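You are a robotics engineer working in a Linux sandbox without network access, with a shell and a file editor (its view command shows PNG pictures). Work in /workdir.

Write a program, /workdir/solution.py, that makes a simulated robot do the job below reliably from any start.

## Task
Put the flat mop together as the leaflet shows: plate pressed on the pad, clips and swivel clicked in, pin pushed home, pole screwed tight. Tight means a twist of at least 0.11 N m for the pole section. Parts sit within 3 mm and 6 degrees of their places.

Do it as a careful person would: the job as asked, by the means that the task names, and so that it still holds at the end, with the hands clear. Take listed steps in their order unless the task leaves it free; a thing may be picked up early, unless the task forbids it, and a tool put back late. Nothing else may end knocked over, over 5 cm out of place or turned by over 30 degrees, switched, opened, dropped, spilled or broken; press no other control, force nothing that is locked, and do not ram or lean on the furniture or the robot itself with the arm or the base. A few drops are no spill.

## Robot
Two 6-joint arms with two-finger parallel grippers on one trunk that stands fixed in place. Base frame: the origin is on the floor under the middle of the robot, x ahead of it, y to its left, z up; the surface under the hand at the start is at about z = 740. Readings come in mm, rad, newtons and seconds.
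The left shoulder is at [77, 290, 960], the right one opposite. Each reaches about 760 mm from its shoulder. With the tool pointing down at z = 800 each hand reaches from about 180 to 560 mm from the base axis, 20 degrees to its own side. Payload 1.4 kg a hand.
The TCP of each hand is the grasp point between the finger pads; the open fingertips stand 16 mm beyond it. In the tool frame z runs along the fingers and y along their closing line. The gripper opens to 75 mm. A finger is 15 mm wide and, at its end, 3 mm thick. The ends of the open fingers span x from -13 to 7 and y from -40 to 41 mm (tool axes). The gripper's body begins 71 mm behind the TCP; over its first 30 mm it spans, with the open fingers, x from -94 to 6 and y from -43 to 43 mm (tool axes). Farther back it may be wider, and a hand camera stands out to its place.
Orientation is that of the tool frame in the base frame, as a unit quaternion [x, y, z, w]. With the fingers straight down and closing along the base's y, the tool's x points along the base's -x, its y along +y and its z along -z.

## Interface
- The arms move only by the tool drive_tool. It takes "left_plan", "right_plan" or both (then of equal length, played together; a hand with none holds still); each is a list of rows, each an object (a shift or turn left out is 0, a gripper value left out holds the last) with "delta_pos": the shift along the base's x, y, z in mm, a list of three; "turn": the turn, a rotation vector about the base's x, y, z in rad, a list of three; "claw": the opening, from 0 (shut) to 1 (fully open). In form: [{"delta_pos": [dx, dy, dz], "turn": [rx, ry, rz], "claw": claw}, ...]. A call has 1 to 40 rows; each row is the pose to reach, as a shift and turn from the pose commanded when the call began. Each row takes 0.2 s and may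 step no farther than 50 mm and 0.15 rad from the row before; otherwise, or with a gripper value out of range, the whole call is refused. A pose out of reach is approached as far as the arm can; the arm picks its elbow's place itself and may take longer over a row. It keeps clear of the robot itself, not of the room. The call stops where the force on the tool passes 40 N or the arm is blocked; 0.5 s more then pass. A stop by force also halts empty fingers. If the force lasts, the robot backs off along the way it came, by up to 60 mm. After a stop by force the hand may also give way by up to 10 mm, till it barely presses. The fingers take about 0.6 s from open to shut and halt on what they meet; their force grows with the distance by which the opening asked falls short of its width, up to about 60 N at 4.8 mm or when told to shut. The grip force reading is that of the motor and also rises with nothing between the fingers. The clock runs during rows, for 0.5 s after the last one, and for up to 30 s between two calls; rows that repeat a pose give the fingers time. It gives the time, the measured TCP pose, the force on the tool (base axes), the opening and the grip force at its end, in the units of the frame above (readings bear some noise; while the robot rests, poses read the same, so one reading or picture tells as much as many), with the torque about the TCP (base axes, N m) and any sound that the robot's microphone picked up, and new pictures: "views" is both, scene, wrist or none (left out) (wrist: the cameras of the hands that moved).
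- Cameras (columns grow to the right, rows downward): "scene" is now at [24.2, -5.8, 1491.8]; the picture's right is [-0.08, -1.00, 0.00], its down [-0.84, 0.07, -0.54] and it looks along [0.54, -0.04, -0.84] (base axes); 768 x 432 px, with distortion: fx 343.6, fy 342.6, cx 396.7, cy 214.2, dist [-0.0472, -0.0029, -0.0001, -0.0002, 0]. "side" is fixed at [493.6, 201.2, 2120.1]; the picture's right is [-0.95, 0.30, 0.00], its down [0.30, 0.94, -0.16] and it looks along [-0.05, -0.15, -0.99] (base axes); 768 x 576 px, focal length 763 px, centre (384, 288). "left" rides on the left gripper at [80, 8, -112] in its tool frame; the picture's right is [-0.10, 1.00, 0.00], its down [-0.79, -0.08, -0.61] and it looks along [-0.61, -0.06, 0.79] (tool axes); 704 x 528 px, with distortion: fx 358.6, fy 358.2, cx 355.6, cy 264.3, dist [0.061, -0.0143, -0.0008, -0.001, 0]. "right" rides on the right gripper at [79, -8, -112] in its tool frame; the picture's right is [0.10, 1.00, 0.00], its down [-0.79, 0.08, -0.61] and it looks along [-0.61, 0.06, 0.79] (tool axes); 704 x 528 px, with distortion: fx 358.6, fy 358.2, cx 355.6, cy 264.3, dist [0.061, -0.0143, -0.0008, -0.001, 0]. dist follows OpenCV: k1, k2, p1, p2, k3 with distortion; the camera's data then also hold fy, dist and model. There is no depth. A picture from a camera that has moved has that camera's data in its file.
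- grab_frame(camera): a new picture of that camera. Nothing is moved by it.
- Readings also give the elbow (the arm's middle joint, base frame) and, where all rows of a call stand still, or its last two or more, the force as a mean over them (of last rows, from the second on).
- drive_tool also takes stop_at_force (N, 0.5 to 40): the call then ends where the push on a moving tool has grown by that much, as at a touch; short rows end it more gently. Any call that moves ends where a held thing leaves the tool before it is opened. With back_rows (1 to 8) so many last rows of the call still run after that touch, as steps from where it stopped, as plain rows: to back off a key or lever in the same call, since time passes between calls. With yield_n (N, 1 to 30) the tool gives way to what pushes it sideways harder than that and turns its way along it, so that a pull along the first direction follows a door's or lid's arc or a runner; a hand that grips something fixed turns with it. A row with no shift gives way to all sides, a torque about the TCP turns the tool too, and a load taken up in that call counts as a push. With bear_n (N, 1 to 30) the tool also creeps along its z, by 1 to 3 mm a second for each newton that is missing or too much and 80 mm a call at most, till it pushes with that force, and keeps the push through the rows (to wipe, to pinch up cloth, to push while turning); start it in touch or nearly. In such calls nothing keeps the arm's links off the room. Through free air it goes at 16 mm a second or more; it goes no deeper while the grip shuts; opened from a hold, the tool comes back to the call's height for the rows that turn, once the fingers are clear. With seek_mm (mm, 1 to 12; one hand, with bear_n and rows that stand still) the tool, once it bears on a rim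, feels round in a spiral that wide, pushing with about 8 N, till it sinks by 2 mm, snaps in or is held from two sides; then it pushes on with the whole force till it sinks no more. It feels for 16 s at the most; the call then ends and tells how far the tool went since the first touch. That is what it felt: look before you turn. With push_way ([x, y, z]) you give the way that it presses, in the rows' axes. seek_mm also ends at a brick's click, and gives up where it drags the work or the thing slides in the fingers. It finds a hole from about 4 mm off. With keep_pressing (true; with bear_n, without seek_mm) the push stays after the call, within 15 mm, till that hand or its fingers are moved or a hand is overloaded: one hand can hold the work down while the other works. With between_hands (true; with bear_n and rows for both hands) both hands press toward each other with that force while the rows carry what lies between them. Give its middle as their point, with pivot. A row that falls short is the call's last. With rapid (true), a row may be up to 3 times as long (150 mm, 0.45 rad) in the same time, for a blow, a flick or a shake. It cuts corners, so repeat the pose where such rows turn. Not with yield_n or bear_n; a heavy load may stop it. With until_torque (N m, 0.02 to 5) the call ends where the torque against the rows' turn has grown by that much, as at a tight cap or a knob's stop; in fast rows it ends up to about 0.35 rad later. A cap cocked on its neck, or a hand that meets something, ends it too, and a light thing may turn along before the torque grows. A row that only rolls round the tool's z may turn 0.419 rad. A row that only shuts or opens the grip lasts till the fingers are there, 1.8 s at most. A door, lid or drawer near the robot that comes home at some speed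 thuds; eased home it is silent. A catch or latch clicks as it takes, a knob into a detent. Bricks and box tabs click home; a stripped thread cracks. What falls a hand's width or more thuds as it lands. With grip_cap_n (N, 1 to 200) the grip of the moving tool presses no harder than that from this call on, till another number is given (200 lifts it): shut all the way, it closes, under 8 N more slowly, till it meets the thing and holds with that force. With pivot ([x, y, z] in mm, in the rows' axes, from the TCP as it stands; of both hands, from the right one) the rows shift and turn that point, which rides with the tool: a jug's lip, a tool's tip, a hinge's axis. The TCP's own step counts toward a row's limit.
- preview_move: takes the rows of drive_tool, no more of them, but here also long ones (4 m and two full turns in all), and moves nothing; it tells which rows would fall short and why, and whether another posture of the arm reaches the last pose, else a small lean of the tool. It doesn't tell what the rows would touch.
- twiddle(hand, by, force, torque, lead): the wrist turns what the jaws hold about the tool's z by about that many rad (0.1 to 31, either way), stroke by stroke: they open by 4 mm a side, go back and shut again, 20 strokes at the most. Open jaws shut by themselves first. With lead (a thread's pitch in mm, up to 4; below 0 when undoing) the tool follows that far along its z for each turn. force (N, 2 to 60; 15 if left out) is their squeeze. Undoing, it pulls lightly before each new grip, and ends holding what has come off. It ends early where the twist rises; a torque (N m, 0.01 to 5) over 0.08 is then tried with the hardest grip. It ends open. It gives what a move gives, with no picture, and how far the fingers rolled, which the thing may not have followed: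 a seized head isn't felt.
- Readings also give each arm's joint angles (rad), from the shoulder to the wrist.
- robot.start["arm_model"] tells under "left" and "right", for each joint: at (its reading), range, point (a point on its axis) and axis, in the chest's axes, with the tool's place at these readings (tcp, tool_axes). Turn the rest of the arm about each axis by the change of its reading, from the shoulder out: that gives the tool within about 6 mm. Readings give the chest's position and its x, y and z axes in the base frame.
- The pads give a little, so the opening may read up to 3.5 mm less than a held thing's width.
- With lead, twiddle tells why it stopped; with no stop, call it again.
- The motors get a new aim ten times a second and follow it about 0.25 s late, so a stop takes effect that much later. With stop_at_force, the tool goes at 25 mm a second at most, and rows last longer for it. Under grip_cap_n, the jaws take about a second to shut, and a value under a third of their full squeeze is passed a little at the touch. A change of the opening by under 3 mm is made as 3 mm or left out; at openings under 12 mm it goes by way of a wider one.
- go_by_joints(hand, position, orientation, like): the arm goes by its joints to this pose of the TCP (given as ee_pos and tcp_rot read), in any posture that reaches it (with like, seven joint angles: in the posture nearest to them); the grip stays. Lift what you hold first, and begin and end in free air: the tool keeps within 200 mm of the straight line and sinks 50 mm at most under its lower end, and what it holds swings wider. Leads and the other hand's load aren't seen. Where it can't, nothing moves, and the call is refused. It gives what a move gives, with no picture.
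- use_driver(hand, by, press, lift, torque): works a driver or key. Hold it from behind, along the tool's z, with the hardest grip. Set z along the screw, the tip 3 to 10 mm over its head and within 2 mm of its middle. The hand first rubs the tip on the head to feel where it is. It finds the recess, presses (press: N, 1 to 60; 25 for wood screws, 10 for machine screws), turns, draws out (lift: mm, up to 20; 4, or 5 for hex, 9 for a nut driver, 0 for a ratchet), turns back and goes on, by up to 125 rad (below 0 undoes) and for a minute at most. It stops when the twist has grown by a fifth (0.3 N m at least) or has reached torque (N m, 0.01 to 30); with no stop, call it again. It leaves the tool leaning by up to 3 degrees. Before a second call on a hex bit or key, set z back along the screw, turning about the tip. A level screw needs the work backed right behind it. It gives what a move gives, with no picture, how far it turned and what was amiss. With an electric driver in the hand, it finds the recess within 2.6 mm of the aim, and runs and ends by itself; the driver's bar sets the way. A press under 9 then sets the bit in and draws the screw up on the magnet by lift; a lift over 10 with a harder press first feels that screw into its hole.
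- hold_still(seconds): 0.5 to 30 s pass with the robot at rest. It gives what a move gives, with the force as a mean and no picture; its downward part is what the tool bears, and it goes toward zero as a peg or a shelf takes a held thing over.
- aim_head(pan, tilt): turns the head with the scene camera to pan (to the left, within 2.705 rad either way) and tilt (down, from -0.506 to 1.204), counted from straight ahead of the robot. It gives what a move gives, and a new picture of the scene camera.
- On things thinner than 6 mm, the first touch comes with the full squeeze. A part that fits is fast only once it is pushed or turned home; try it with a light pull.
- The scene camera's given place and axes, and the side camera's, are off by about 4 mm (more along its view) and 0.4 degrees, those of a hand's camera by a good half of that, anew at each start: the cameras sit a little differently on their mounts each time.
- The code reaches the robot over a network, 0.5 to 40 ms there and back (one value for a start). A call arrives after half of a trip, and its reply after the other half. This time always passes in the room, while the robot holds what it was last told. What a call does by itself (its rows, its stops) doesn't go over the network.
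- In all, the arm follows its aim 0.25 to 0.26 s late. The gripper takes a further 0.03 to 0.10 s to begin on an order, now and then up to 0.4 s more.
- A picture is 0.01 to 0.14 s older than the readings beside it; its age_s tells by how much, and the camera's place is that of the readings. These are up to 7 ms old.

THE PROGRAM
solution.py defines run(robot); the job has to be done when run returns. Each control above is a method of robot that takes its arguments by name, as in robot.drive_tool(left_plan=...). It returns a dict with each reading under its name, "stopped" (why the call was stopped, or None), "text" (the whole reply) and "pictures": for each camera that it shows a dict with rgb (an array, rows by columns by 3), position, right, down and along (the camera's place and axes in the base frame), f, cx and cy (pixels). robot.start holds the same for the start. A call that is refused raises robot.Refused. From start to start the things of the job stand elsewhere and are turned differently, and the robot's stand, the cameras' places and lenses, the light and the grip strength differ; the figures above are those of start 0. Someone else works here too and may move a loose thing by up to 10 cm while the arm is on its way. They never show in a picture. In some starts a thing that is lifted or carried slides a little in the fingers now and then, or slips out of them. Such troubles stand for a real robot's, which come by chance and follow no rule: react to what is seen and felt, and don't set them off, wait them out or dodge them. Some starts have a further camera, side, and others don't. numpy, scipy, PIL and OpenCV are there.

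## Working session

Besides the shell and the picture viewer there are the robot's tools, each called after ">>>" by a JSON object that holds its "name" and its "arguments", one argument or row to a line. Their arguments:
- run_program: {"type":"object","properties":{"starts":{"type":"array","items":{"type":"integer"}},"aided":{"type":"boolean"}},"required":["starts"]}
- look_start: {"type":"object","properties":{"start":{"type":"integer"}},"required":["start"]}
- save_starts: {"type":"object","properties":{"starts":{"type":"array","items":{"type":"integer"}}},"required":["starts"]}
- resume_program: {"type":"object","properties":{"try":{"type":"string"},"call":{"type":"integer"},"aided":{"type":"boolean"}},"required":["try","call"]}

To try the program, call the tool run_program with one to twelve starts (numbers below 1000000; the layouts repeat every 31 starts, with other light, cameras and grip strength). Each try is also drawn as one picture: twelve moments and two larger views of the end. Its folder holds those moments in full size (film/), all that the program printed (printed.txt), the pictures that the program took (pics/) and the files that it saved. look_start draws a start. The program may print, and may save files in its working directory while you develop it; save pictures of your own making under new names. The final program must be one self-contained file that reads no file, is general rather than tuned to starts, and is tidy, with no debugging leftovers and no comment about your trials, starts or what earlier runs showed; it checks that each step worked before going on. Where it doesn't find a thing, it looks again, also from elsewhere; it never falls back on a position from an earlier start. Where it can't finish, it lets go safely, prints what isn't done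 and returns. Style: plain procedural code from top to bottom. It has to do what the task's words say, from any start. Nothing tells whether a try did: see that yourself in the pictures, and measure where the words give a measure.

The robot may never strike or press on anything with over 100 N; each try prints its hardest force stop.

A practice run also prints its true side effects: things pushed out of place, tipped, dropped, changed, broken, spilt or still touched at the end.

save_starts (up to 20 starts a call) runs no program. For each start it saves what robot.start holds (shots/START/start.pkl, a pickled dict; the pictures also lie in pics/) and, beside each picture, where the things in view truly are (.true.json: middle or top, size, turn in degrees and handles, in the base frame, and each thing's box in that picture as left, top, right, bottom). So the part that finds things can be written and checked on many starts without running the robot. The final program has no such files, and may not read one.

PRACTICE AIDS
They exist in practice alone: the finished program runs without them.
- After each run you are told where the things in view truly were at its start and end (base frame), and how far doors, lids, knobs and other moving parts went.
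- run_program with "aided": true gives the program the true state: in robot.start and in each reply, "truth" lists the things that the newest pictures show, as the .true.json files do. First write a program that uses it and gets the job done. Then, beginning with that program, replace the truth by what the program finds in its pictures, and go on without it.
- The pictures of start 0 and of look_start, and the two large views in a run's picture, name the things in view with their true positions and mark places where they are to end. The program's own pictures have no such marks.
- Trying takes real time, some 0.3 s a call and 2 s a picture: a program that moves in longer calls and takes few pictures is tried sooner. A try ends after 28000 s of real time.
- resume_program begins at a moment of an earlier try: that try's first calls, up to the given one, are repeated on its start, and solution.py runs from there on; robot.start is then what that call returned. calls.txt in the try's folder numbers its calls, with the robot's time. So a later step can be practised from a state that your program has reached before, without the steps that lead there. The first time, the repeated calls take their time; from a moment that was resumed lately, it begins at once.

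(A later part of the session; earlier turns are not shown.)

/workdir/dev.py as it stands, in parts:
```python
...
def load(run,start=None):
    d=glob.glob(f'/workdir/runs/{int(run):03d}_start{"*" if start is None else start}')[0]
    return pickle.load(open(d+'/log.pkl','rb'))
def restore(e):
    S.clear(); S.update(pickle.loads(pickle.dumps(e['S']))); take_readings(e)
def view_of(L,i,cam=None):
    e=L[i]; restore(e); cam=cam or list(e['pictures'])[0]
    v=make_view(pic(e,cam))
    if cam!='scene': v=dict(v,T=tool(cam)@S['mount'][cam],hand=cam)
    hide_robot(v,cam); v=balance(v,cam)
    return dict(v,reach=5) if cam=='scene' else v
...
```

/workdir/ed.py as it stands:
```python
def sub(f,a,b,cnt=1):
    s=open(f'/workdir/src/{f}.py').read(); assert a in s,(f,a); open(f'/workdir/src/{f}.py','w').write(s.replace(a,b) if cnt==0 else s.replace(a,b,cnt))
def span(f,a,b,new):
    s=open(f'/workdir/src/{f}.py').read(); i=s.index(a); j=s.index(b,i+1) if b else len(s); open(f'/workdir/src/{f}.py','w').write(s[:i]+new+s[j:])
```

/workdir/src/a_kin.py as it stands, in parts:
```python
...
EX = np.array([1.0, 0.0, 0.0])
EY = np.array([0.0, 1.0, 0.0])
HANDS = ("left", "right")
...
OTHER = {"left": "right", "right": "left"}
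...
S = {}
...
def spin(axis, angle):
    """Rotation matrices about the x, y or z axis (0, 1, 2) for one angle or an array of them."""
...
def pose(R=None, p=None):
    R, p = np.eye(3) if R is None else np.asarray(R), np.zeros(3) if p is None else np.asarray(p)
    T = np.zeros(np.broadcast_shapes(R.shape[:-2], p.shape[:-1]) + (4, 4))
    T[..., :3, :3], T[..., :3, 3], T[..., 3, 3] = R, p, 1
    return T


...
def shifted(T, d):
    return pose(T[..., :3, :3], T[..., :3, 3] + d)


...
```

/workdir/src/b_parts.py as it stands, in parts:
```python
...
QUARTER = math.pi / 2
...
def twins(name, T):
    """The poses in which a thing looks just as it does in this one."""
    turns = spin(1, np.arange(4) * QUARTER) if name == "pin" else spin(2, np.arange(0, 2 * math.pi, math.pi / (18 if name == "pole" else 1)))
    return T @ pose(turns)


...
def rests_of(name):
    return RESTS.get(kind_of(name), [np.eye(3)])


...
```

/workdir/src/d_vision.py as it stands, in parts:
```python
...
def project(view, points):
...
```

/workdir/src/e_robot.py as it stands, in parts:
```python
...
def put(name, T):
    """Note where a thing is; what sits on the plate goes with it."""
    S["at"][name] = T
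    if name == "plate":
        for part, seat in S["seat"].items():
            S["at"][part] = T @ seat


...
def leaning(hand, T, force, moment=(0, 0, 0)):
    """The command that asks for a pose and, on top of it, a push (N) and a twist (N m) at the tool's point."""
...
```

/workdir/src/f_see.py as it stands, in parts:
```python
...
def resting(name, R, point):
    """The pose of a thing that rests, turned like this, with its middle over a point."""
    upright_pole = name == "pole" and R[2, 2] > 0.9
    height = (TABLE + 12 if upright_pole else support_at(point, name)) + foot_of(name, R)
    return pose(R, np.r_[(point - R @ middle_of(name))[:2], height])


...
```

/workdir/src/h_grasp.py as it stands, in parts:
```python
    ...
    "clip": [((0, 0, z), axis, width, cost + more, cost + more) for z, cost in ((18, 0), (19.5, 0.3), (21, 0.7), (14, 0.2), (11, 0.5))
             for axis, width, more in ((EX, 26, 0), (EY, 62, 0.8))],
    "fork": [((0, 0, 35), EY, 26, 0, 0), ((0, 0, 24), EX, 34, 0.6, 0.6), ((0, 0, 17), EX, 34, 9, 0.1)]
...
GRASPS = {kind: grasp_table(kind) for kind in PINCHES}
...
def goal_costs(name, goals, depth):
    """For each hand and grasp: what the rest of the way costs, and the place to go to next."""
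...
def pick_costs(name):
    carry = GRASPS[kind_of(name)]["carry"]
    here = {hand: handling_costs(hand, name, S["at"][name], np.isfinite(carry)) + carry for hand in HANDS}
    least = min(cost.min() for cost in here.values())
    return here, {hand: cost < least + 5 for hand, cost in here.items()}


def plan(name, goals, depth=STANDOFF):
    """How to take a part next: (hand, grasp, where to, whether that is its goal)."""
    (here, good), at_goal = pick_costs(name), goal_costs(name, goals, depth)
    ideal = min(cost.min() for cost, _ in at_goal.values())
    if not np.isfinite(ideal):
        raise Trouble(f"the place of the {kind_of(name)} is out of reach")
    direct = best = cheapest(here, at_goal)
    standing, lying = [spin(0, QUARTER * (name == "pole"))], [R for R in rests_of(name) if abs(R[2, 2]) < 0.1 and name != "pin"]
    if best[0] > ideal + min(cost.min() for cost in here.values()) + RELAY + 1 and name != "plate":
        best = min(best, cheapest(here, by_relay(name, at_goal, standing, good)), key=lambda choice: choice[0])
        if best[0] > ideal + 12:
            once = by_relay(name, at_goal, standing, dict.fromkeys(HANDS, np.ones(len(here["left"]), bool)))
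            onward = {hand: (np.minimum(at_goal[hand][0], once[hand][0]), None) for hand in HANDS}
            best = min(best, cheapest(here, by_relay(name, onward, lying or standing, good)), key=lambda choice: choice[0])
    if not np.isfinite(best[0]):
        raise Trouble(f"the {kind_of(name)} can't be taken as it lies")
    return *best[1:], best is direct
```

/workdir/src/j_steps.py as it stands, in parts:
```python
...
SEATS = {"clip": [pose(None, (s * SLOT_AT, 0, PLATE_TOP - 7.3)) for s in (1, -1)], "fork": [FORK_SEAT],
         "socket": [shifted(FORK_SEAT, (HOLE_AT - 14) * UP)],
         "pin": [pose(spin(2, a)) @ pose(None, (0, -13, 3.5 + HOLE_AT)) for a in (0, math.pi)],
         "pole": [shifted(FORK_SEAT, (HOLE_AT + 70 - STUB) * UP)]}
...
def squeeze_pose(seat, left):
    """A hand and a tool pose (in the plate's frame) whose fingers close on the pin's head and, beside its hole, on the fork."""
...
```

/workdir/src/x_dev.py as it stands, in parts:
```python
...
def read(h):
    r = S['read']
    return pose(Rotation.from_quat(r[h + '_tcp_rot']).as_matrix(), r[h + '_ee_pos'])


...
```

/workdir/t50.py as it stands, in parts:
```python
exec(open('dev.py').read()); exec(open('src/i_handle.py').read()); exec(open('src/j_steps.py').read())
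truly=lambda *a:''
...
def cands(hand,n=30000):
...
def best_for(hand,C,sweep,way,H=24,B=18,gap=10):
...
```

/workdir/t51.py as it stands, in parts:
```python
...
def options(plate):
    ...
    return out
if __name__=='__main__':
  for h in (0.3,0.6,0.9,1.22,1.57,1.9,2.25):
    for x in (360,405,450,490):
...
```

```bash
cd /workdir && cat > t53.py <<'EOF'
exec(open('t51.py').read().split("if __name__=='__main__':\n  for h")[0])
seats0=dict(S['seat'])
def gc(name,seats,depth):
    goals=[T for seat in seats for T in S['at']['plate']@twins(name,seat)]
    c=goal_costs(name,goals,depth); return '/'.join(f"{min(c[h][0].min(),99):.1f}" for h in HANDS)
for h in eval(sys.argv[1]):
    for x in eval(sys.argv[2]):
        for y in eval(sys.argv[3]):
            S['seat']={'pad':seats0['pad']}
            for n in list(S['at']):
                if n not in('plate','pad'): del S['at'][n]
            put('plate',pose(spin(2,h),(x,y,749)))
            txt='clips '+gc('clip1',SEATS['clip'][:1],38)+' '+gc('clip1',SEATS['clip'][1:],38)+' fork '+gc('fork',SEATS['fork'],50)
            S['seat']={k:v for k,v in seats0.items() if k!='socket'}; put('plate',S['at']['plate'])
            txt+=' sock '+gc('socket',SEATS['socket'],56)
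            S['seat']=dict(seats0); put('plate',S['at']['plate'])
            txt+=' pole '+gc('pole',SEATS['pole'],106)
            o=options(S['at']['plate'])
            for hand in HANDS:
                oo=sorted([a for a in o if a[0]==hand],key=lambda a:a[5])
                oo=[a for a in oo if a[2]<0.85 and a[6]>0.85][:6:2]
                if oo:
                    C=cands(OTHER[hand],20000); res=[]
                    for _,way,pitch,flip,T,s,b in oo:
                        S['opening'][hand]=16.
                        sweep=[leaning(hand,shifted(T,-left*way),f*way) for left,f in ((60,0),(30,0),(14,0),(22,18))]
                        res.append((*best_for(OTHER[hand],C,sweep,way),pitch,s,way))
                    r=max(res,key=lambda r:r[0]); txt+=f" | {hand[0]} {r[0]:.0f}N a{r[1]:.0f} p{r[4]:.1f} s{r[5]:.1f}"
                    seat=max(SEATS['pin'],key=lambda T:(S['at']['plate']@T)[:3,1]@r[6])
                    S['seat']['pin']=seat@pose(None,(0,-18,0)); put('plate',S['at']['plate'])
                    try: hh,local=squeeze_pose(seat,18); txt+=f" sq {hh[0]}{np.degrees(np.arccos(-local[2,2])):.0f}"
                    except Trouble: txt+=' sq NONE'
                    del S['seat']['pin'],S['at']['pin']
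            print(h,x,y,txt,flush=True)
EOF
(timeout 570 python3 t53.py "(0.0,0.2)" "(360,400)" "(-60,0,60)" > o1.txt &  timeout 570 python3 t53.py "(0.4,0.55,1.22)" "(360,400)" "(-60,0,60)" > o2.txt; wait); cat o1.txt o2.txt
```

```text
0.0 360 -60 clips 5.6/1.6 0.9/0.1 fork 0.4/0.1 sock 0.2/0.2 pole 0.4/0.4 | l 0N a0 p0.8 s4.3 sq NONE | r 27N a38 p0.8 s2.0 sq NONE
0.0 360 0 clips 3.2/3.1 1.2/0.1 fork 0.1/0.1 sock 0.2/0.2 pole 0.4/0.3 | l 0N a0 p0.8 s3.9 sq NONE | r 0N a0 p0.8 s4.0 sq NONE
0.0 360 60 clips 1.6/5.5 1.2/0.1 fork 0.1/0.4 sock 0.2/0.1 pole 0.4/0.3 | l 27N a36 p0.8 s1.8 sq r36 | r 0N a0 p0.8 s4.5 sq NONE
0.0 400 -60 clips 7.7/3.8 0.1/0.1 fork 1.3/0.1 sock 0.2/0.2 pole 0.4/0.3 | l 0N a0 p0.8 s4.4 sq l52 | r 0N a0 p0.8 s2.3 sq r52
0.0 400 0 clips 5.6/5.6 0.1/0.1 fork 0.2/0.2 sock 0.2/0.2 pole 0.4/0.3 | l 0N a0 p0.8 s4.1 sq l52 | r 0N a0 p0.8 s4.2 sq r52
0.0 400 60 clips 3.8/7.6 0.1/0.1 fork 0.1/1.3 sock 0.2/0.2 pole 0.4/0.4 | l 0N a0 p0.8 s2.2 sq l52 | r 0N a0 p0.8 s4.6 sq r52
0.2 360 -60 clips 3.9/2.2 0.1/1.1 fork 0.4/0.1 sock 0.1/0.2 pole 0.4/0.3 | r 27N a34 p0.8 s2.3 sq l40
0.2 360 0 clips 2.2/4.2 0.1/1.2 fork 0.2/0.1 sock 0.1/0.2 pole 0.4/0.4 | l 27N a36 p0.8 s4.4 sq l36 | r 27N a34 p0.8 s2.4 sq l40
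0.2 360 60 clips 1.0/6.7 0.1/1.2 fork 0.1/0.4 sock 0.2/0.2 pole 0.4/0.3 | l 25N a44 p0.8 s3.8 sq l36 | r 26N a43 p0.8 s4.3 sq l40
0.2 400 -60 clips 6.2/4.2 0.2/0.1 fork 1.4/0.1 sock 0.1/0.2 pole 0.4/0.4 | l 23N a55 p0.8 s4.8 sq l36 | r 27N a35 p0.8 s2.6 sq l36
0.2 400 0 clips 4.2/6.2 0.1/0.1 fork 0.2/0.2 sock 0.1/0.2 pole 0.3/0.3 | l 22N a63 p0.8 s4.3 sq l52 | r 27N a33 p0.8 s2.7 sq l36
0.2 400 60 clips 2.6/8.6 0.1/0.1 fork 0.1/1.2 sock 0.2/0.2 pole 0.4/0.4 | l 24N a49 p0.8 s3.9 sq l52 | r 27N a33 p0.8 s3.0 sq r52
0.4 360 -60 clips 2.6/3.0 0.3/1.0 fork 0.4/0.1 sock 0.1/0.3 pole 0.4/0.4 | r 27N a34 p0.8 s2.7 sq l40
0.4 360 0 clips 1.3/4.6 0.1/1.1 fork 0.2/0.1 sock 0.1/0.2 pole 0.3/0.3 | r 27N a33 p0.8 s2.7 sq l36
0.4 360 60 clips 0.4/7.2 0.0/1.2 fork 0.2/0.3 sock 0.1/0.2 pole 0.4/0.4 | l 25N a43 p0.8 s4.5 sq l32 | r 27N a33 p0.8 s3.0 sq l32
0.4 400 -60 clips 4.5/4.4 0.5/0.1 fork 1.5/0.1 sock 0.1/0.3 pole 0.4/0.3 | r 27N a33 p0.6 s3.6 sq l36
0.4 400 0 clips 2.8/6.7 0.1/0.1 fork 0.2/0.1 sock 0.1/0.3 pole 0.3/0.3 | r 27N a34 p0.8 s3.1 sq l36
0.4 400 60 clips 1.7/9.2 0.0/0.1 fork 0.2/1.2 sock 0.1/0.3 pole 0.3/0.3 | l 24N a52 p0.8 s4.4 sq l40 | r 27N a34 p0.8 s3.4 sq l36
0.55 360 -60 clips 1.8/3.1 0.6/0.6 fork 0.4/0.1 sock 0.1/0.3 pole 0.4/0.3 | r 27N a36 p0.8 s2.9 sq l36
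0.55 360 0 clips 0.7/4.8 0.1/0.7 fork 0.2/0.1 sock 0.1/0.3 pole 0.4/0.4 | r 27N a35 p0.4 s4.1 sq l36
0.55 360 60 clips 0.2/7.6 0.0/1.1 fork 0.2/0.3 sock 0.1/0.3 pole 0.4/0.3 | r 27N a35 p0.8 s3.3 sq l40
0.55 400 -60 clips 3.3/4.5 1.0/0.2 fork 1.4/0.1 sock 0.1/0.3 pole 0.4/0.4 | r 27N a36 p0.5 s4.2 sq l36
0.55 400 0 clips 2.0/6.9 0.1/0.1 fork 0.2/0.1 sock 0.1/0.3 pole 0.3/0.3 | r 27N a35 p0.4 s4.5 sq l36
0.55 400 60 clips 1.1/9.5 0.0/0.1 fork 0.2/1.2 sock 0.1/0.4 pole 0.4/0.4 | r 27N a36 p0.8 s3.7 sq l36
1.22 360 -60 clips 0.1/1.9 5.3/0.1 fork 0.3/0.1 sock 0.1/0.2 pole 0.4/0.4 | r 25N a49 p0.3 s5.5 sq l40
1.22 360 0 clips 0.0/4.5 1.5/0.1 fork 0.2/0.1 sock 0.1/0.2 pole 0.4/0.3 | r 25N a47 p0.2 s5.8 sq l36
1.22 360 60 clips 0.0/7.5 0.2/0.1 fork 0.2/0.3 sock 0.1/0.3 pole 0.4/0.3 | r 21N a67 p-0.1 s6.3 sq l40
1.22 400 -60 clips 0.3/3.8 5.6/0.1 fork 1.4/0.1 sock 0.1/0.2 pole 0.4/0.3 | r 17N a41 p0.5 s3.1 sq l36
1.22 400 0 clips 0.1/6.3 2.4/0.1 fork 0.2/0.1 sock 0.1/0.2 pole 0.4/0.3 | r 17N a52 p0.5 s3.5 sq l32
1.22 400 60 clips 0.0/9.2 0.6/0.1 fork 0.2/1.1 sock 0.1/0.3 pole 0.4/0.4 | r 18N a62 p0.5 s4.1 sq l40
```

```bash
cd /workdir && cat p.sh; W=190 ./p.sh 37 4 "first clip" | grep -v "stroke\|went on" | head -70
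```

```text
#!/bin/bash
# p.sh RUN START [from-pattern] : compact printed log
f=$(ls -d /workdir/runs/$(printf %03d $((10#$1)))_start$2)/printed.txt
sed -n "/${3:-.}/,\$p" $f | grep -v -e calibrate -e '^ *$' -e 'stops so far.: [^}]*}$' -e 'survey \[\]' -e '\] x \[' | sed -e 's/array//g' -e 's/  */ /g' -e 's/\.0\([], ]\)/\1/g' | cut -c1-${W:-210}
[105 t=164] STEP first clip clicked in
[109 t=169] spot clip1 (0.77, 65, 0.87, ([-2.48, 6.18, -2.49, 0.17, 0.1 , 0.55]))
[109 t=169] plan clip1 left final 26 tilts [0.19 0. ] [450.64 168.88 752.7 ]
[111 t=175] spot clip1 (0.76, 64, 9, ([ 0.74, 2.19, 1.72, 0.12, -0.01, 0.18]))
[113 t=178] spot clip1 (0.8, 68, 9, ([-0.2 , -0.62, 0.37, 0.33, 0.13, -0.1 ]))
[114 t=182] at grasp [-1.19 -0.73 -0.31 -0.24 0.16 0.05]
[117 t=185] load clip1 0.78 33 [ 0.01 -0.01 -0.21 -0.08 -0.26 0.11]
[117 t=185] route 785 15 100 2
[119 t=190] load clip1 0.85 36 [ 0.44 0.03 -0.64 -0.03 0.44 0. ]
[122 t=194] seat clip1 0.95 0.91 [-1.29 -0.81 19.65 -0.79 0.1 0.24] <plate [400, 42, 761] -110 0> <clip [445, 170, 783] -109 0> <clip [257, 358, 751] 179 0>
[125 t=200] seat clip1 0.94 0.89 [ 0.14 -0.76 2.05 -0.49 0.22 0.04] <plate [400, 42, 761] -110 0> <clip [445, 169, 765] -109 0> <clip [257, 358, 751] 179 0>
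[125 t=200] insert clip1 0 2 0.8 [-0.4 0.1 3.9]
[126 t=202] press 6 [ 0.3 -1.5 9. ] []
[127 t=203] press 11 [-0.5 0.5 12.3] []
[128 t=204] REPLY drive_tool None {'heard': 'snap'}
[128 t=204] press 15 [ 2.1 0.1 13.1] ['snap']
[131 t=209] STEP second clip clicked in
[135 t=215] spot clip2 (0.54, 45, 0.79, ([-1.94, 6.27, -1.21, -0.03, -0.01, -0.23]))
[135 t=215] plan clip2 left final 26 tilts [ 9.96 10. ] [356.58 -87.56 752.7 ]
[137 t=218] spot clip2 (0.81, 68, 9, ([ 0.95, -1.08, 1.59, 0.78, 0.05, -0.17]))
[139 t=221] spot clip2 (0.74, 62, 9, ([-0.02, 1.09, -0.13, 0.39, -0.04, 0.26]))
[140 t=225] at grasp [-0.05 -0.24 -0.77 -0.12 -0.01 -0.18]
[143 t=227] load clip2 0.9 36 [ 0.11 0.07 -0.18 0.04 0.37 0.08]
[143 t=227] route 817 15 100 2
[144 t=229] REPLY drive_tool stopped in row 8 (left hand): the held thing left the tool; the commanded pose is now the measured one {}
[144 t=229] TROUBLE stopped in row 8 (left hand): the held thing left the tool; the commanded pose is now the measured one
[148 t=237] adrift [ 0.41 0.33 0.43 -0.19 0.1 0.26]
[149 t=238] afresh [ 0.17 0.29 0.28 -0.16 0.05 0.18]
[150 t=238] look round {'leaflet': 0.86, 'holder': 0.55, 'pole': 0.6, 'socket': 0.66, 'pin': 0.67, 'fork': 0.82, 'clip2': 0.46} {'clip2'}
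[150 t=238] STEP second clip clicked in
[158 t=254] examine clip2 3 (0.56, 0.44, ([-0.01, -0. , -1. ]), ([192.13, 281.28, 750.73])) <clip [445, 168, 764] -109 0> <clip [189, 282, 751] -4 180>
[158 t=254] TROUBLE the clip can't be taken as it lies
[163 t=265] look round {'leaflet': 0.86, 'holder': 0.53, 'pole': 0.61, 'socket': 0.65, 'pin': 0.65, 'fork': 0.81, 'clip2': 0.45} set()
[163 t=265] STEP second clip clicked in
[167 t=274] spot clip2 None
[169 t=276] spot clip2 None
[171 t=278] spot clip2 (0.06, 5, 0.49, ([-58.04, -11.7 , 0.65, 0.61, 0.29, -84.65]))
[173 t=282] look round {'leaflet': 0.87, 'holder': 0.53, 'pole': 0.62, 'socket': 0.63, 'pin': 0.66, 'fork': 0.81, 'clip2': 0.47} {'clip2'}
[179 t=294] examine clip2 3 (0, 0, ([-0., 0., 1.]), ([177.33, 459.23, 750.64])) <clip [445, 168, 764] -109 0> <clip [189, 282, 751] -4 180>
[181 t=296] hunt clip2 [240. 460. 765.] (0.33, 0.46)
[183 t=299] hunt clip2 [240. 320. 765.] (0.22, 0.5)
[185 t=303] hunt clip2 [260. 540. 765.] (0.6, 0.38)
[192 t=326] examine clip2 3 (0.58, 0.44, ([0.01, 0. , 1. ]), ([193.46, 280.96, 743.4 ])) <clip [445, 168, 764] -109 0> <clip [189, 282, 751] -4 180>
[192 t=326] plan clip2 left relay 62 tilts [30.49 30. ] [350. 360. 740.]
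[195 t=342] spot clip2 (0.77, 58, 9, ([-1.56, 0.25, 0.61, -0. , -0.34, -0.32]))
[197 t=345] spot clip2 (0.66, 50, 9, ([ 0.22, -0.57, -1.75, 0.08, 0. , 0.77]))
[198 t=349] at grasp [-1.15 -0.11 0.07 -0.02 0.23 0.22]
[201 t=351] load clip2 0.91 53 [ 0.16 -0.06 0.37 -0.03 0.18 0.23]
[201 t=351] route 785 15 100 2
[203 t=356] load clip2 0.98 58 [ 0.69 -0.03 -0.07 0.03 1.14 0.13]
[204 t=360] set down clip2 [-1.44 -0.26 -3.11 0.02 -0.25 -0.07]
[207 t=363] spot clip2 (0.88, 67, 9, ([-0. , -0.47, -5.82, 0.07, 0.03, -1.16]))
[207 t=363] plan clip2 left final 26 tilts [ 9.97 10. ] [356.17 -87.37 752.7 ]
[209 t=367] spot clip2 (0.92, 77, 9, ([ 0.29, -1.89, -1.51, 0.03, -0.15, -0.28]))
[211 t=370] spot clip2 (0.83, 70, 9, ([-0.04, -0.11, -0.11, 0.07, -0.65, -0.38]))
[213 t=377] at grasp [-0.74 -0.3 -0.21 -0.31 0.48 -0.06]
[216 t=380] load clip2 0.89 37 [-0.81 -0.12 -0.44 -0.05 -1.62 -0.2 ]
[216 t=380] route 817 15 100 2
[218 t=385] load clip2 0.91 38 [ 0.04 0.03 -0.15 -0.03 -0.1 0. ]
[221 t=389] seat clip2 0.82 0.94 [-0.78 -1.52 19.01 -0.22 0.22 0.11] <plate [400, 41, 761] -110 0> <clip [445, 168, 764] -109 0> <clip [354, -85, 789] 71 178>
[224 t=396] seat clip2 0.89 0.93 [ 0.17 -0.31 2.05 0.49 0.06 0.44] <plate [400, 41, 761] -110 0> <clip [445, 168, 764] -109 0> <clip [354, -86, 772] 71 178>
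[224 t=396] insert clip2 0 2.1 0.3 [-0.9 1.8 1.6]
[225 t=397] press 6 [ 0.8 -0.2 7.5] []
[226 t=399] press 11 [-1.6 1.8 11.3] []
[227 t=400] press 15 [-1. 0. 16.1] []
[228 t=401] press 19 [-0.5 -0.1 18.7] []
[229 t=403] press 24 [-0.6 0.9 23.7] []
[230 t=404] press 29 [-1.7 2.2 27.1] []
[231 t=406] press 29 [-1.3 1.5 28.1] []
[232 t=407] press 29 [-0.4 0. 27.9] []
```

```bash
cd /workdir && cat s1.py; python3 s1.py 37 4 154 167 169 188; cat src/f_see.py | sed -n 60,211p
```

```text
import sys
exec(open('dev.py').read())
run,start=sys.argv[1:3]; L=load(run,start); off=L[0].get('offset',0)
ims=[]
for c in sys.argv[3:]:
    c=int(c); i=c-off if c>=0 else len(L)+c
    while not L[i]['pictures']: i-=1
    cam=list(L[i]['pictures'])[0]
    im=pic(L[i],cam)['rgb'][:,:,::-1].copy(); im=cv2.resize(im,(528,396),interpolation=cv2.INTER_AREA)
    cv2.putText(im,f'{i+off} {cam}',(5,18),0,0.6,(0,0,255),2); ims.append(im)
while len(ims)%2 and len(ims)>1: ims.append(ims[0]*0)
cv2.imwrite('v/a.png',np.vstack([np.hstack(ims[k:k+2]) for k in range(0,len(ims),2)]))
    view["is"] = {"teal": (red <= -0.33) & (blue > 0.1), "red": red > 0.38, "wood": (red > 0.09) & (blue < -0.07),
                  "grey": pale & (light < 0.12) & (light > -1.1), "white": pale & (light > -0.05),
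                  "table": (np.abs(red) < 0.08) & (np.abs(blue) < 0.06) & (light > -0.5)}
    bright = cv2.findContours(((blue > 0.08) & (light > 0.28)).astype(np.uint8), cv2.RETR_EXTERNAL, cv2.CHAIN_APPROX_SIMPLE)[0]
    view["is"]["paper"] = cv2.drawContours(np.zeros((h, w), np.uint8), bright, -1, 1, -1) > 0
    view["light"] = light
    return view


def head_view():
    view = make_view(call("grab_frame", camera="scene")["pictures"]["scene"])
    hide_robot(view, "scene")
    return dict(balance(view, "scene"), reach=5)


def hand_view(hand):
    picture = call("grab_frame", camera=hand)["pictures"][hand]
    view = dict(make_view(picture), T=tool(hand) @ S["mount"][hand], hand=hand)
    hide_robot(view, hand)
    return balance(view, hand)


def find_table(view):
    """The table's top as a rectangle, from the pixels of its colour."""
    count, labels, stats, _ = cv2.connectedComponentsWithStats(
        cv2.morphologyEx((view["is"]["table"] & (view["free"] > 0)).astype(np.uint8), cv2.MORPH_OPEN, np.ones((9, 9))))
    if count < 2:
        raise Trouble("the table isn't in sight")
    points = on_level(view, np.argwhere(labels == 1 + stats[1:, 4].argmax())[:, ::-1], TABLE)
    centre, size, angle = cv2.minAreaRect(points[:, :2].astype(np.float32))
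    S["table"] = pose(spin(2, math.radians(angle)), (*centre, TABLE)), np.array(size) / 2


def support_at(point, name):
    """The height of what a thing would rest on here."""
    tops = [TABLE]
    for other, half, top in (("pad", (175, 57), PAD_TOP), ("plate", (165, 47), PLATE_TOP)):
        if other in S["at"] and name not in (other, "pad", "leaflet", "holder") and not holder_of(other):
            if (np.abs(apply(inv(S["at"][other]), point)[:2]) < half).all():
                tops.append(S["at"][other][2, 3] + top)
    return max(tops)


def resting(name, R, point):
    """The pose of a thing that rests, turned like this, with its middle over a point."""
    upright_pole = name == "pole" and R[2, 2] > 0.9
    height = (TABLE + 12 if upright_pole else support_at(point, name)) + foot_of(name, R)
    return pose(R, np.r_[(point - R @ middle_of(name))[:2], height])


def surroundings(*names):
    return [(form_of(name), T) for name, T in S["at"].items() if name not in names]


def own_pixels(view, name, apart=()):
    """The pixels that have a thing's colour and aren't explained by other things, and those that can't tell."""
    form, known = form_of(name), [other for other in S["at"] if other != name and other not in apart]
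    own = view["is"][form["colour"]].copy()
    alike = [other for other in known if form_of(other)["colour"] == form["colour"] or other in ("leaflet", "pole")]
    grow = 3 if "hand" not in view else 7
    unknown = (view["free"] == 0) | (own & silhouette(view, alike, grow)) | silhouette(view, set(known) & set(TALL), 0)
    if form["colour"] in ("grey", "teal"):
        edging = silhouette(view, [other for other in known if other in ("pad", "plate", "socket")], grow)
        dark = view["light"] < np.median(view["light"][edging]) - 0.4 if edging.any() else own
        solid = cv2.morphologyEx(own.astype(np.uint8), cv2.MORPH_OPEN, np.ones((2 * grow - 1,) * 2)) > 0
        own &= ~edging | (solid & dark if form["colour"] == "grey" else solid)
    return own & ~unknown, unknown


def overlap(view, name, T, own, unknown):
    """How well a thing's silhouette and the pixels of its colour round it cover each other (0 to 1)."""
    outlines = polygons(view, [apply(T, s["points"]) for s in form_of(name)["painted"]])
    inside, around = (paint(own.shape, outlines, grow) & ~unknown for grow in (0, 15))
    return (inside & own).sum() / max(1, (inside | (around & own)).sum())


def candidates(view, name, near=None, within=150.0, rests=None, apart=()):
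    """Poses at which a thing's silhouette matches the pixels of its colour, the best first, with their scores."""
    form, (own, unknown) = form_of(name), own_pixels(view, name, apart)
    count, labels, stats, centres = cv2.connectedComponentsWithStats(own.astype(np.uint8))
    anchor = form["painted"][0]["points"].mean(0) if name in ("pole", "leaflet") else middle_of(name)
    found = []
    for k in 1 + np.argsort(-stats[1:, 4])[:14]:
        for order, rest in enumerate(rests or rests_of(name)):
            half_turn = abs(rest[2, 2]) > 0.99 and name not in ("pin", "leaflet")
            yaws = np.arange(0, math.pi if half_turn else 2 * math.pi, math.radians({"plate": 7.5, "pad": 7.5, "pole": 3}.get(name, 15)))
            yaws = np.radians(np.arange(-130, -49, 5)) if name == "leaflet" else yaws[:1] if name == "pole" and half_turn else yaws
            for yaw in yaws:
                match = match_silhouette(view, name, spin(2, yaw) @ rest, anchor, centres[k], stats[k, 4], own, unknown, near, within)
                if match is None:
                    break
                found.append((match[0] - 0.03 * order, match[1], k))
    return sorted(found, key=lambda f: -f[0])


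def match_silhouette(view, name, R, anchor, pixel, area, own, unknown, near, within):
    T = resting(name, R, on_level(view, [pixel], TABLE + 15)[0])
    for _ in range(2):
        spot = apply(T, anchor)
        T = resting(name, R, apply(T, middle_of(name)) + on_level(view, [pixel], spot[2])[0] - spot)
    middle = apply(T, middle_of(name))
    if table_margin(middle) < -40 or (near is not None and np.linalg.norm((middle - near)[:2]) > within):
        return None
    outlines = polygons(view, [apply(T, s["points"]) for s in form_of(name)["painted"]])
    size = sum(cv2.contourArea(outline) for outline in outlines)
    if not outlines or not 0.1 * size < area < 12 * size:
        return None
    scale = min(1.0, 26 / math.sqrt(size))
    rim_, slack = 3, max(4, round(0.5 * math.sqrt(size) * scale))
    low = np.floor(np.vstack(outlines).min(0) * scale) - rim_ - 1
    width, height = (np.ceil(np.vstack(outlines).max(0) * scale) + rim_ + 2 - low).astype(int)
    shapes = [(outline * scale - low) * 3 + 1 for outline in outlines]
    inside, around = (cv2.resize(paint((3 * height, 3 * width), shapes, grow).astype(np.float32), (width, height),
                                 interpolation=cv2.INTER_AREA) for grow in (0, 3 * rim_))
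    M = np.array([[scale, 0, slack - low[0]], [0, scale, slack - low[1]]])
    hits, blind = (cv2.warpAffine(mask.view(np.uint8), M, (width + 2 * slack, height + 2 * slack), flags=cv2.INTER_NEAREST,
                                  borderValue=border).astype(np.float32) for mask, border in ((own, 0), (unknown, 1)))
    score = (cv2.matchTemplate(hits, 3 * inside - around, cv2.TM_CCORR) + 1.3 * cv2.matchTemplate(blind, inside, cv2.TM_CCORR)) / inside.sum() - 1
    _, best, _, where = cv2.minMaxLoc(score)
    spot = apply(T, anchor)
    moved = on_level(view, project(view, spot[None]) + (np.array(where) - slack) / scale, spot[2])[0]
    return best, resting(name, R, middle + moved - spot)


def search(view, name, near=None, within=150.0, rests=None, apart=()):
    """Find a thing in a view: the best few silhouettes are fitted to the edges, and the best fit is given."""
    close, best = "hand" in view, None
    found = candidates(view, name, near, within, rests, apart)
    for match, T, _ in [f for f in found[:6 if close else 3] if f[0] > max(0.05, found[0][0] - 0.25)]:
        for lean in (0.8, 15) if close and kind_of(name) in ("socket", "clip", "fork", "pin") else (0.8,) if close else (0.2,):
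            prior = belief((12, 12, max(lean / 2, 2 if close else 1)), (lean, lean, 12))
            reaches = (14, 10, 7, 5, 3, 2, 2) if close else (5, 4, 3, 2, 2)
            result = fit_one(view, form_of(name), T, prior, surroundings(name, *apart), reaches)
            result.update(match=match, merit=result["score"] + (0.4 if close else 1.5) * match - 0.1 * (lean > 1))
            if best is None or result["merit"] > best["merit"]:
                best = result
            if result["score"] > 0.75:
                break
    return best


def survey(view, names):
    """Find these things in a view of the head's camera, the big ones first. Gives how well each was matched."""
    before, matches = {name: S["at"].pop(name) for name in names if name in S["at"]}, {}
    for name in names:
        for rests in ([rest_like(name, before[name]) if name in before else rests_of(name)[0]], None):
            result = search(view, name, rests=rests, apart=S["seat"] if name == "plate" else ())
            if result and result["match"] > (0.55 if rests and kind_of(name) in RESTS else 0.15):
                S["at"][name], matches[name] = result["T"], result["match"]
                break
    S["overview"] = view
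    return matches
```

View /workdir/v/a.png

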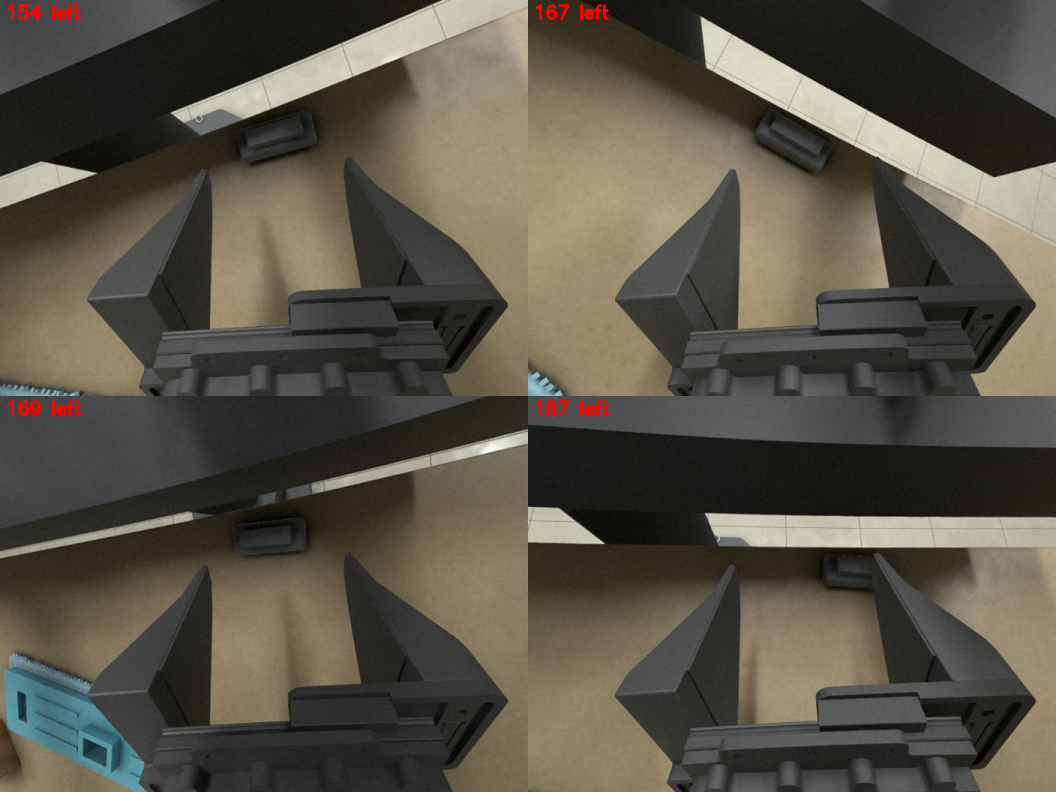

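```bash
cd /workdir && sed -n 1,60p src/f_see.py; cat > t54.py <<'EOF'
exec(open('dev.py').read()); exec(open('src/i_handle.py').read()); exec(open('src/j_steps.py').read())
truly=lambda *a:''
L=load(37,4)
for i in (154,167,169,187):
    v=view_of(L,i); c=project(v,np.array([[192,281,750.]]))[0].astype(int)
    w=v['light'][c[1]-8:c[1]+8,c[0]-8:c[0]+8]; print(i,c,np.percentile(w,(10,50,90)).round(2),v['is']['grey'][c[1]-8:c[1]+8,c[0]-8:c[0]+8].mean(),v['free'][c[1]-8:c[1]+8,c[0]-8:c[0]+8].mean())
restore(L[159]); S['at']['clip2']=L[160]['S']['at']['clip2']
import time
goals=[T for T in S['at']['plate']@twins('clip2',SEATS['clip'][0 if S['seat']['clip1'][0,3]<0 else 1])]
for p in (None,(350,300),(300,200)):
    if p: put('clip2',resting('clip2',S['at']['clip2'][:3,:3],np.r_[p,750]))
    here,good=pick_costs('clip2'); print(p,{h:(np.isfinite(c).sum(),c.min()) for h,c in here.items()})
    t=time.time()
    try:
        r=plan('clip2',goals,38); print(r[0],r[2][2,:3],r[2][:3,3],r[3],GRASPS['clip']['width'][r[1]],time.time()-t)
    except Trouble as e: print(e,time.time()-t)
EOF
python3 t54.py
```

```text
# ---------------------------------------------------------------- looking

TAN = np.array([138.0, 130.0, 105.0])
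TALL = ("leaflet", "pole", "socket", "holder")


def polygons(view, point_sets):
    return [cv2.convexHull(project(view, points).astype(np.float32))[:, 0] for points in point_sets
            if ((points - view["T"][:3, 3]) @ view["T"][:3, 2]).max() > 20]


def paint(size, outlines, grow=0):
    image = np.zeros(size, np.uint8)
    for outline in outlines:
        cv2.fillConvexPoly(image, np.round(outline * 8).astype(np.int32), 1, cv2.LINE_8, 3)
    return cv2.dilate(image, np.ones((2 * grow + 1,) * 2, np.uint8)) > 0


def silhouette(view, names, grow):
    sets = [apply(S["at"][name], s["points"]) for name in names if name in S["at"] for s in form_of(name)["solids"]]
    return paint(view["free"].shape, polygons(view, sets), grow)


def hide_robot(view, camera):
    """Mark what the robot's own parts cover in a view."""
    for hand in HANDS:
        sets = [apply(tool(hand), piece) for piece in gripper_pieces(hand, S["opening"][hand])]
        view["free"][paint(view["free"].shape, polygons(view, sets), 3 if hand == camera else 6)] = 0
        if hand != camera:
            centres, radii = (a[0][40:] if a.ndim > 1 else a[40:] for a in arm_balls(hand, S["q"][hand][None], hand_balls(hand, 75)))
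            depth = (centres - view["T"][:3, 3]) @ view["T"][:3, 2]
            for uv, radius, z in zip(project(view, centres), radii, depth):
                if z > 40:
                    cv2.circle(view["free"], (round(uv[0]), round(uv[1])), round((radius + 4) * view["f"][0] / z), 0, -1)
    if camera == "scene":
        rim_ = samples((162, -432, 862), (162, 432, 862), 50)
        outline = np.round(project(view, np.vstack([rim_, (-60, 432, 862), (-60, -432, 862)]))).astype(np.int32)
        cv2.fillPoly(view["free"], [outline], 0)


def balance(view, camera):
    """Take the camera's colour cast and brightness out, by the table's colour, and sort the pixels by colour."""
    h, w = view["free"].shape
    grid = np.mgrid[4:w:8, 4:h:8].reshape(2, -1).T
    bare = (view["free"] > 0) & ~silhouette(view, S["at"], 4)
    grid = grid[bare[grid[:, 1], grid[:, 0]] & (table_margin(on_level(view, grid, TABLE)) > 20)]
    L = np.log(view["rgb"][grid[:, 1], grid[:, 0]] + 1)
    gain = S["gain"].get(camera, np.ones(3))
    for width in (0.09,) if camera in S["gain"] else (0.16, 0.07):
        d = L + np.log(gain / TAN)
        tan = (np.abs(d - d[:, 1:2]).max(1) < width) & (d[:, 1] > -1)
        if tan.sum() > 60:
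            gain = S["gain"][camera] = gain / np.exp(np.median(d[tan], axis=0))
    view["rgb"] *= gain.astype(np.float32)
    L = np.log((cv2.GaussianBlur(view["rgb"], (0, 0), 0.6 if camera == "scene" else 1.0) + 4) / (TAN + 4))
    red, blue, light = L[..., 0] - L[..., 1], L[..., 2] - L[..., 1], L[..., 1]
    pale = (blue > 0.13) & (red > -0.33) & (red < 0.1)
    view["is"] = {"teal": (red <= -0.33) & (blue > 0.1), "red": red > 0.38, "wood": (red > 0.09) & (blue < -0.07),
154 [365 180] [-1.01 -0.72 -0.59] 0.98046875 1.0
167 [353 184] [-1.18 -0.76 -0.62] 0.83203125 1.0
169 [355 187] [-1.16 -0.92 -0.74] 0.81640625 1.0
187 [442 230] [-1.13 -0.93 -0.77] 0.796875 1.0
None {'left': (0, inf), 'right': (0, inf)}
the clip can't be taken as it lies 0.2153627872467041
(350, 300) {'left': (39, 0.6394496238293261), 'right': (1, 4.841169515858823)}
the clip can't be taken as it lies 7.104085922241211
(300, 200) {'left': (34, 0.6078996636113011), 'right': (4, 0.5840090977808349)}
the clip can't be taken as it lies 7.707585096359253
```

```bash
cd /workdir && cp -r src src_bak4 && python3 - <<'EOF'
from ed import *
sub('h_grasp','''    standing, lying = [spin(0, QUARTER * (name == "pole"))], [R for R in rests_of(name) if abs(R[2, 2]) < 0.1 and name != "pin"]
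''','''    standing = [spin(0, QUARTER * (name == "pole"))]
    lying = [T[:3, :3] for R in rests_of(name) if abs(R[2, 2]) < 0.1 and name not in ("pin", "pole") for T in twins(name, pose(R))]
''')
sub('h_grasp','''             for axis, width, more in ((EX, 26, 0), (EY, 62, 0.8))],''','''             for axis, width, more in ((EX, 26, 0), (EY, 62, 0.8))] + [((0, 0, -2), EY, 44, 9, 0.6)],''')
EOF
python3 t54.py | tail -6
```

```text
None {'left': (5, 0.6914258580390118), 'right': (0, inf)}
left [-1.  0.  0.] [350.   389.38 753.  ] False 44 8.103606939315796
(350, 300) {'left': (51, 0.616916118867021), 'right': (1, 4.841169515858823)}
the clip can't be taken as it lies 9.713779926300049
(300, 200) {'left': (41, 0.6078996636113011), 'right': (4, 0.5840090977808349)}
the clip can't be taken as it lies 8.986410140991211
```

```bash
cd /workdir && W=190 ./p.sh 37 6 "STEP mop laid" | grep -v "stroke\|went on\|route" | head -64
```

```text
[80 t=137] STEP mop laid ready
[80 t=137] bench [420. -20. 749.] 69.90085100596043 2.4710877951012185
[82 t=140] load plate 0.82 231 [-0.01 0.06 0.06 0.01 -0.06 -0. ]
[83 t=144] set down plate [ 0.38 1.29 0.36 0.29 -0.19 0.06]
[86 t=147] STEP first clip clicked in
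[91 t=159] spot clip1 (0.79, 67, 0.83, ([12.68, -1.66, -0.16, 0.07, 0.07, -2.38]))
[91 t=159] plan clip1 left final 26 tilts [4.9 5. ] [465.45 106.25 752.7 ]
[93 t=162] spot clip1 (0.91, 76, 9, ([-1.24, 2.06, -1.57, -0.08, -0.18, 0.44]))
[95 t=165] spot clip1 (0.91, 76, 9, ([-0.41, -1.71, -0.72, -0.08, -0.24, -0.18]))
[96 t=168] at grasp [-0.42 0.16 -0.31 0.16 0.23 -0.14]
[99 t=171] load clip1 0.91 36 [-0.38 -0.17 -0.42 -0.17 -0.72 -0.18]
[101 t=174] load clip1 0.94 38 [ 0.66 0.12 -0.32 0.03 0.83 0.11]
[104 t=178] seat clip1 0.9 0.81 [ 0.38 0.89 21.24 0.59 0.25 0.3 ] <plate [416, -17, 761] -107 0> <clip [455, 112, 784] 73 0> <clip [326, 300, 751] 62 0>
[108 t=188] seat clip1 0.93 0.76 [-0.23 0.42 1.86 0.03 0.18 0.17] <plate [416, -17, 761] -107 0> <clip [456, 111, 765] 73 0> <clip [326, 300, 751] 62 0>
[108 t=188] insert clip1 0 1.9 0.5 [0. 1.6 2.7]
[109 t=189] press 6 [-0.3 0.3 7.1] []
[110 t=191] REPLY drive_tool None {'heard': 'snap'}
[110 t=191] press 11 [ 1.1 -0.3 10.9] ['snap']
[113 t=195] STEP second clip clicked in
[119 t=214] spot clip2 (0.92, 77, 0.9, ([15.47, -2.71, -1.51, -0.06, -0.05, -2.66]))
[119 t=214] plan clip2 left relay 26 tilts [14.93 15. ] [330. 180. 740.]
[121 t=219] spot clip2 (0.97, 74, 9, ([ 1.67, 1.87, 0.42, -0. , -0.07, -0.18]))
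[123 t=222] spot clip2 (0.94, 71, 9, ([ 0.31, 0.43, -0.21, 0.1 , 0.26, 0.4 ]))
[124 t=226] at grasp [-0.92 1.13 0.11 -0.1 0.05 -0.24]
[127 t=229] load clip2 0.79 27 [ 0.46 -0.18 -0.6 -0.12 -0.26 0.02]
[129 t=233] load clip2 0.8 27 [ 0.21 0.02 -0.14 -0.01 0.33 0.17]
[130 t=237] set down clip2 [-1.16 0.48 -1.65 0.39 -0.04 -0.05]
[133 t=240] spot clip2 (0.96, 73, 9, ([-0.14, 1.57, -1.55, -0.13, 0.05, 0.39]))
[133 t=240] plan clip2 right final 26 tilts [24.86 25. ] [ 372.41 -148.37 752.7 ]
[136 t=250] spot clip2 (0.97, 81, 9, ([-0.35, 1.75, 2.49, 0.84, -0.49, -0.5 ]))
[138 t=254] spot clip2 (0.93, 84, 9, ([ 0.6 , -0.32, 0.25, 0.2 , 0.06, -0.1 ]))
[139 t=257] at grasp [-0.52 -1.2 -0.38 -0.24 -0.15 0.14]
[142 t=260] load clip2 0.9 36 [-1.89 0.14 -0.32 -0.12 0.11 0.2 ]
[144 t=264] load clip2 0.8 34 [-0.1 -0.32 0.33 0.17 -0.48 0.07]
[147 t=268] seat clip2 0.77 0.75 [-2.56 2.57 17.26 0.2 0.15 -0.14] <plate [416, -18, 761] -107 0> <clip [456, 111, 764] 73 0> <clip [372, -148, 781] 73 1>
[152 t=282] seat clip2 0.89 0.8 [-0.54 -0.44 1.28 0.13 0.17 -0.06] <plate [415, -18, 761] -107 0> <clip [456, 111, 764] 73 0> <clip [375, -147, 765] 73 1>
[152 t=282] insert clip2 0 1.3 0.7 [-0.7 -1.1 2.9]
[153 t=284] press 6 [0.9 1. 8.2] []
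[154 t=285] press 11 [ 0.2 0. 11.4] []
[155 t=286] press 15 [-0.3 -1.5 16. ] []
[156 t=288] press 19 [ 0. 0.8 18.6] []
[157 t=289] press 24 [-0.2 -0.4 22.6] []
[158 t=291] press 29 [ 0.3 0.2 26.8] []
[159 t=292] press 29 [-0.3 -0.1 27.3] []
[160 t=293] press 29 [-1.2 0.2 25.8] []
[161 t=294] REPLY drive_tool None {'right hand out of reach, approached as far as the arm can': "row 2 (row 2: the arm would meet the robot's body; short by 3 mm and 0.017 rad)"}
[161 t=294] press failed row 2 (row 2: the arm would meet the robot's body; short by 3 mm and 0.017 rad)
[161 t=294] press 34 [ 0. 0.8 26.8] []
[162 t=295] TROUBLE the clip doesn't click
[165 t=299] REPLY drive_tool None {'right hand out of reach, approached as far as the arm can': "row 2 (row 2: the arm would meet the robot's body; short by 18 mm and 0.052 rad)"}
[165 t=299] TROUBLE row 2 (row 2: the arm would meet the robot's body; short by 18 mm and 0.052 rad)
[168 t=304] TROUBLE the right arm didn't get to its place
[171 t=309] REPLY drive_tool None {'right hand out of reach, approached as far as the arm can': "row 5 (row 5: the arm would meet the robot's body; short by 16 mm and 0 rad)"}
[171 t=309] TROUBLE row 5 (row 5: the arm would meet the robot's body; short by 16 mm and 0 rad)
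[173 t=311] REPLY drive_tool None {'right hand out of reach, approached as far as the arm can': "row 1 (row 1: the arm would meet the robot's body; short by 9 mm and 0 rad)"}
[173 t=311] TROUBLE row 1 (row 1: the arm would meet the robot's body; short by 9 mm and 0 rad)
[175 t=312] REPLY drive_tool None {'right hand out of reach, approached as far as the arm can': "row 1 (row 1: the arm would meet the robot's body; short by 10 mm and 0 rad)"}
[175 t=312] TROUBLE row 1 (row 1: the arm would meet the robot's body; short by 10 mm and 0 rad)
[177 t=314] REPLY drive_tool None {'right hand out of reach, approached as far as the arm can': "row 1 (row 1: the arm would meet the robot's body; short by 9 mm and 0 rad)"}
[177 t=314] TROUBLE row 1 (row 1: the arm would meet the robot's body; short by 9 mm and 0 rad)
[179 t=316] REPLY drive_tool None {'right hand out of reach, approached as far as the arm can': "row 1 (row 1: the arm would meet the robot's body; short by 9 mm and 0 rad)"}
[179 t=316] TROUBLE row 1 (row 1: the arm would meet the robot's body; short by 9 mm and 0 rad)
[181 t=318] REPLY drive_tool None {'right hand out of reach, approached as far as the arm can': "row 1 (row 1: the arm would meet the robot's body; short by 9 mm and 0 rad)"}
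The hands could not be taken clear: row 1 (row 1: the arm would meet the robot's body; short by 9 mm and 0 rad)
```

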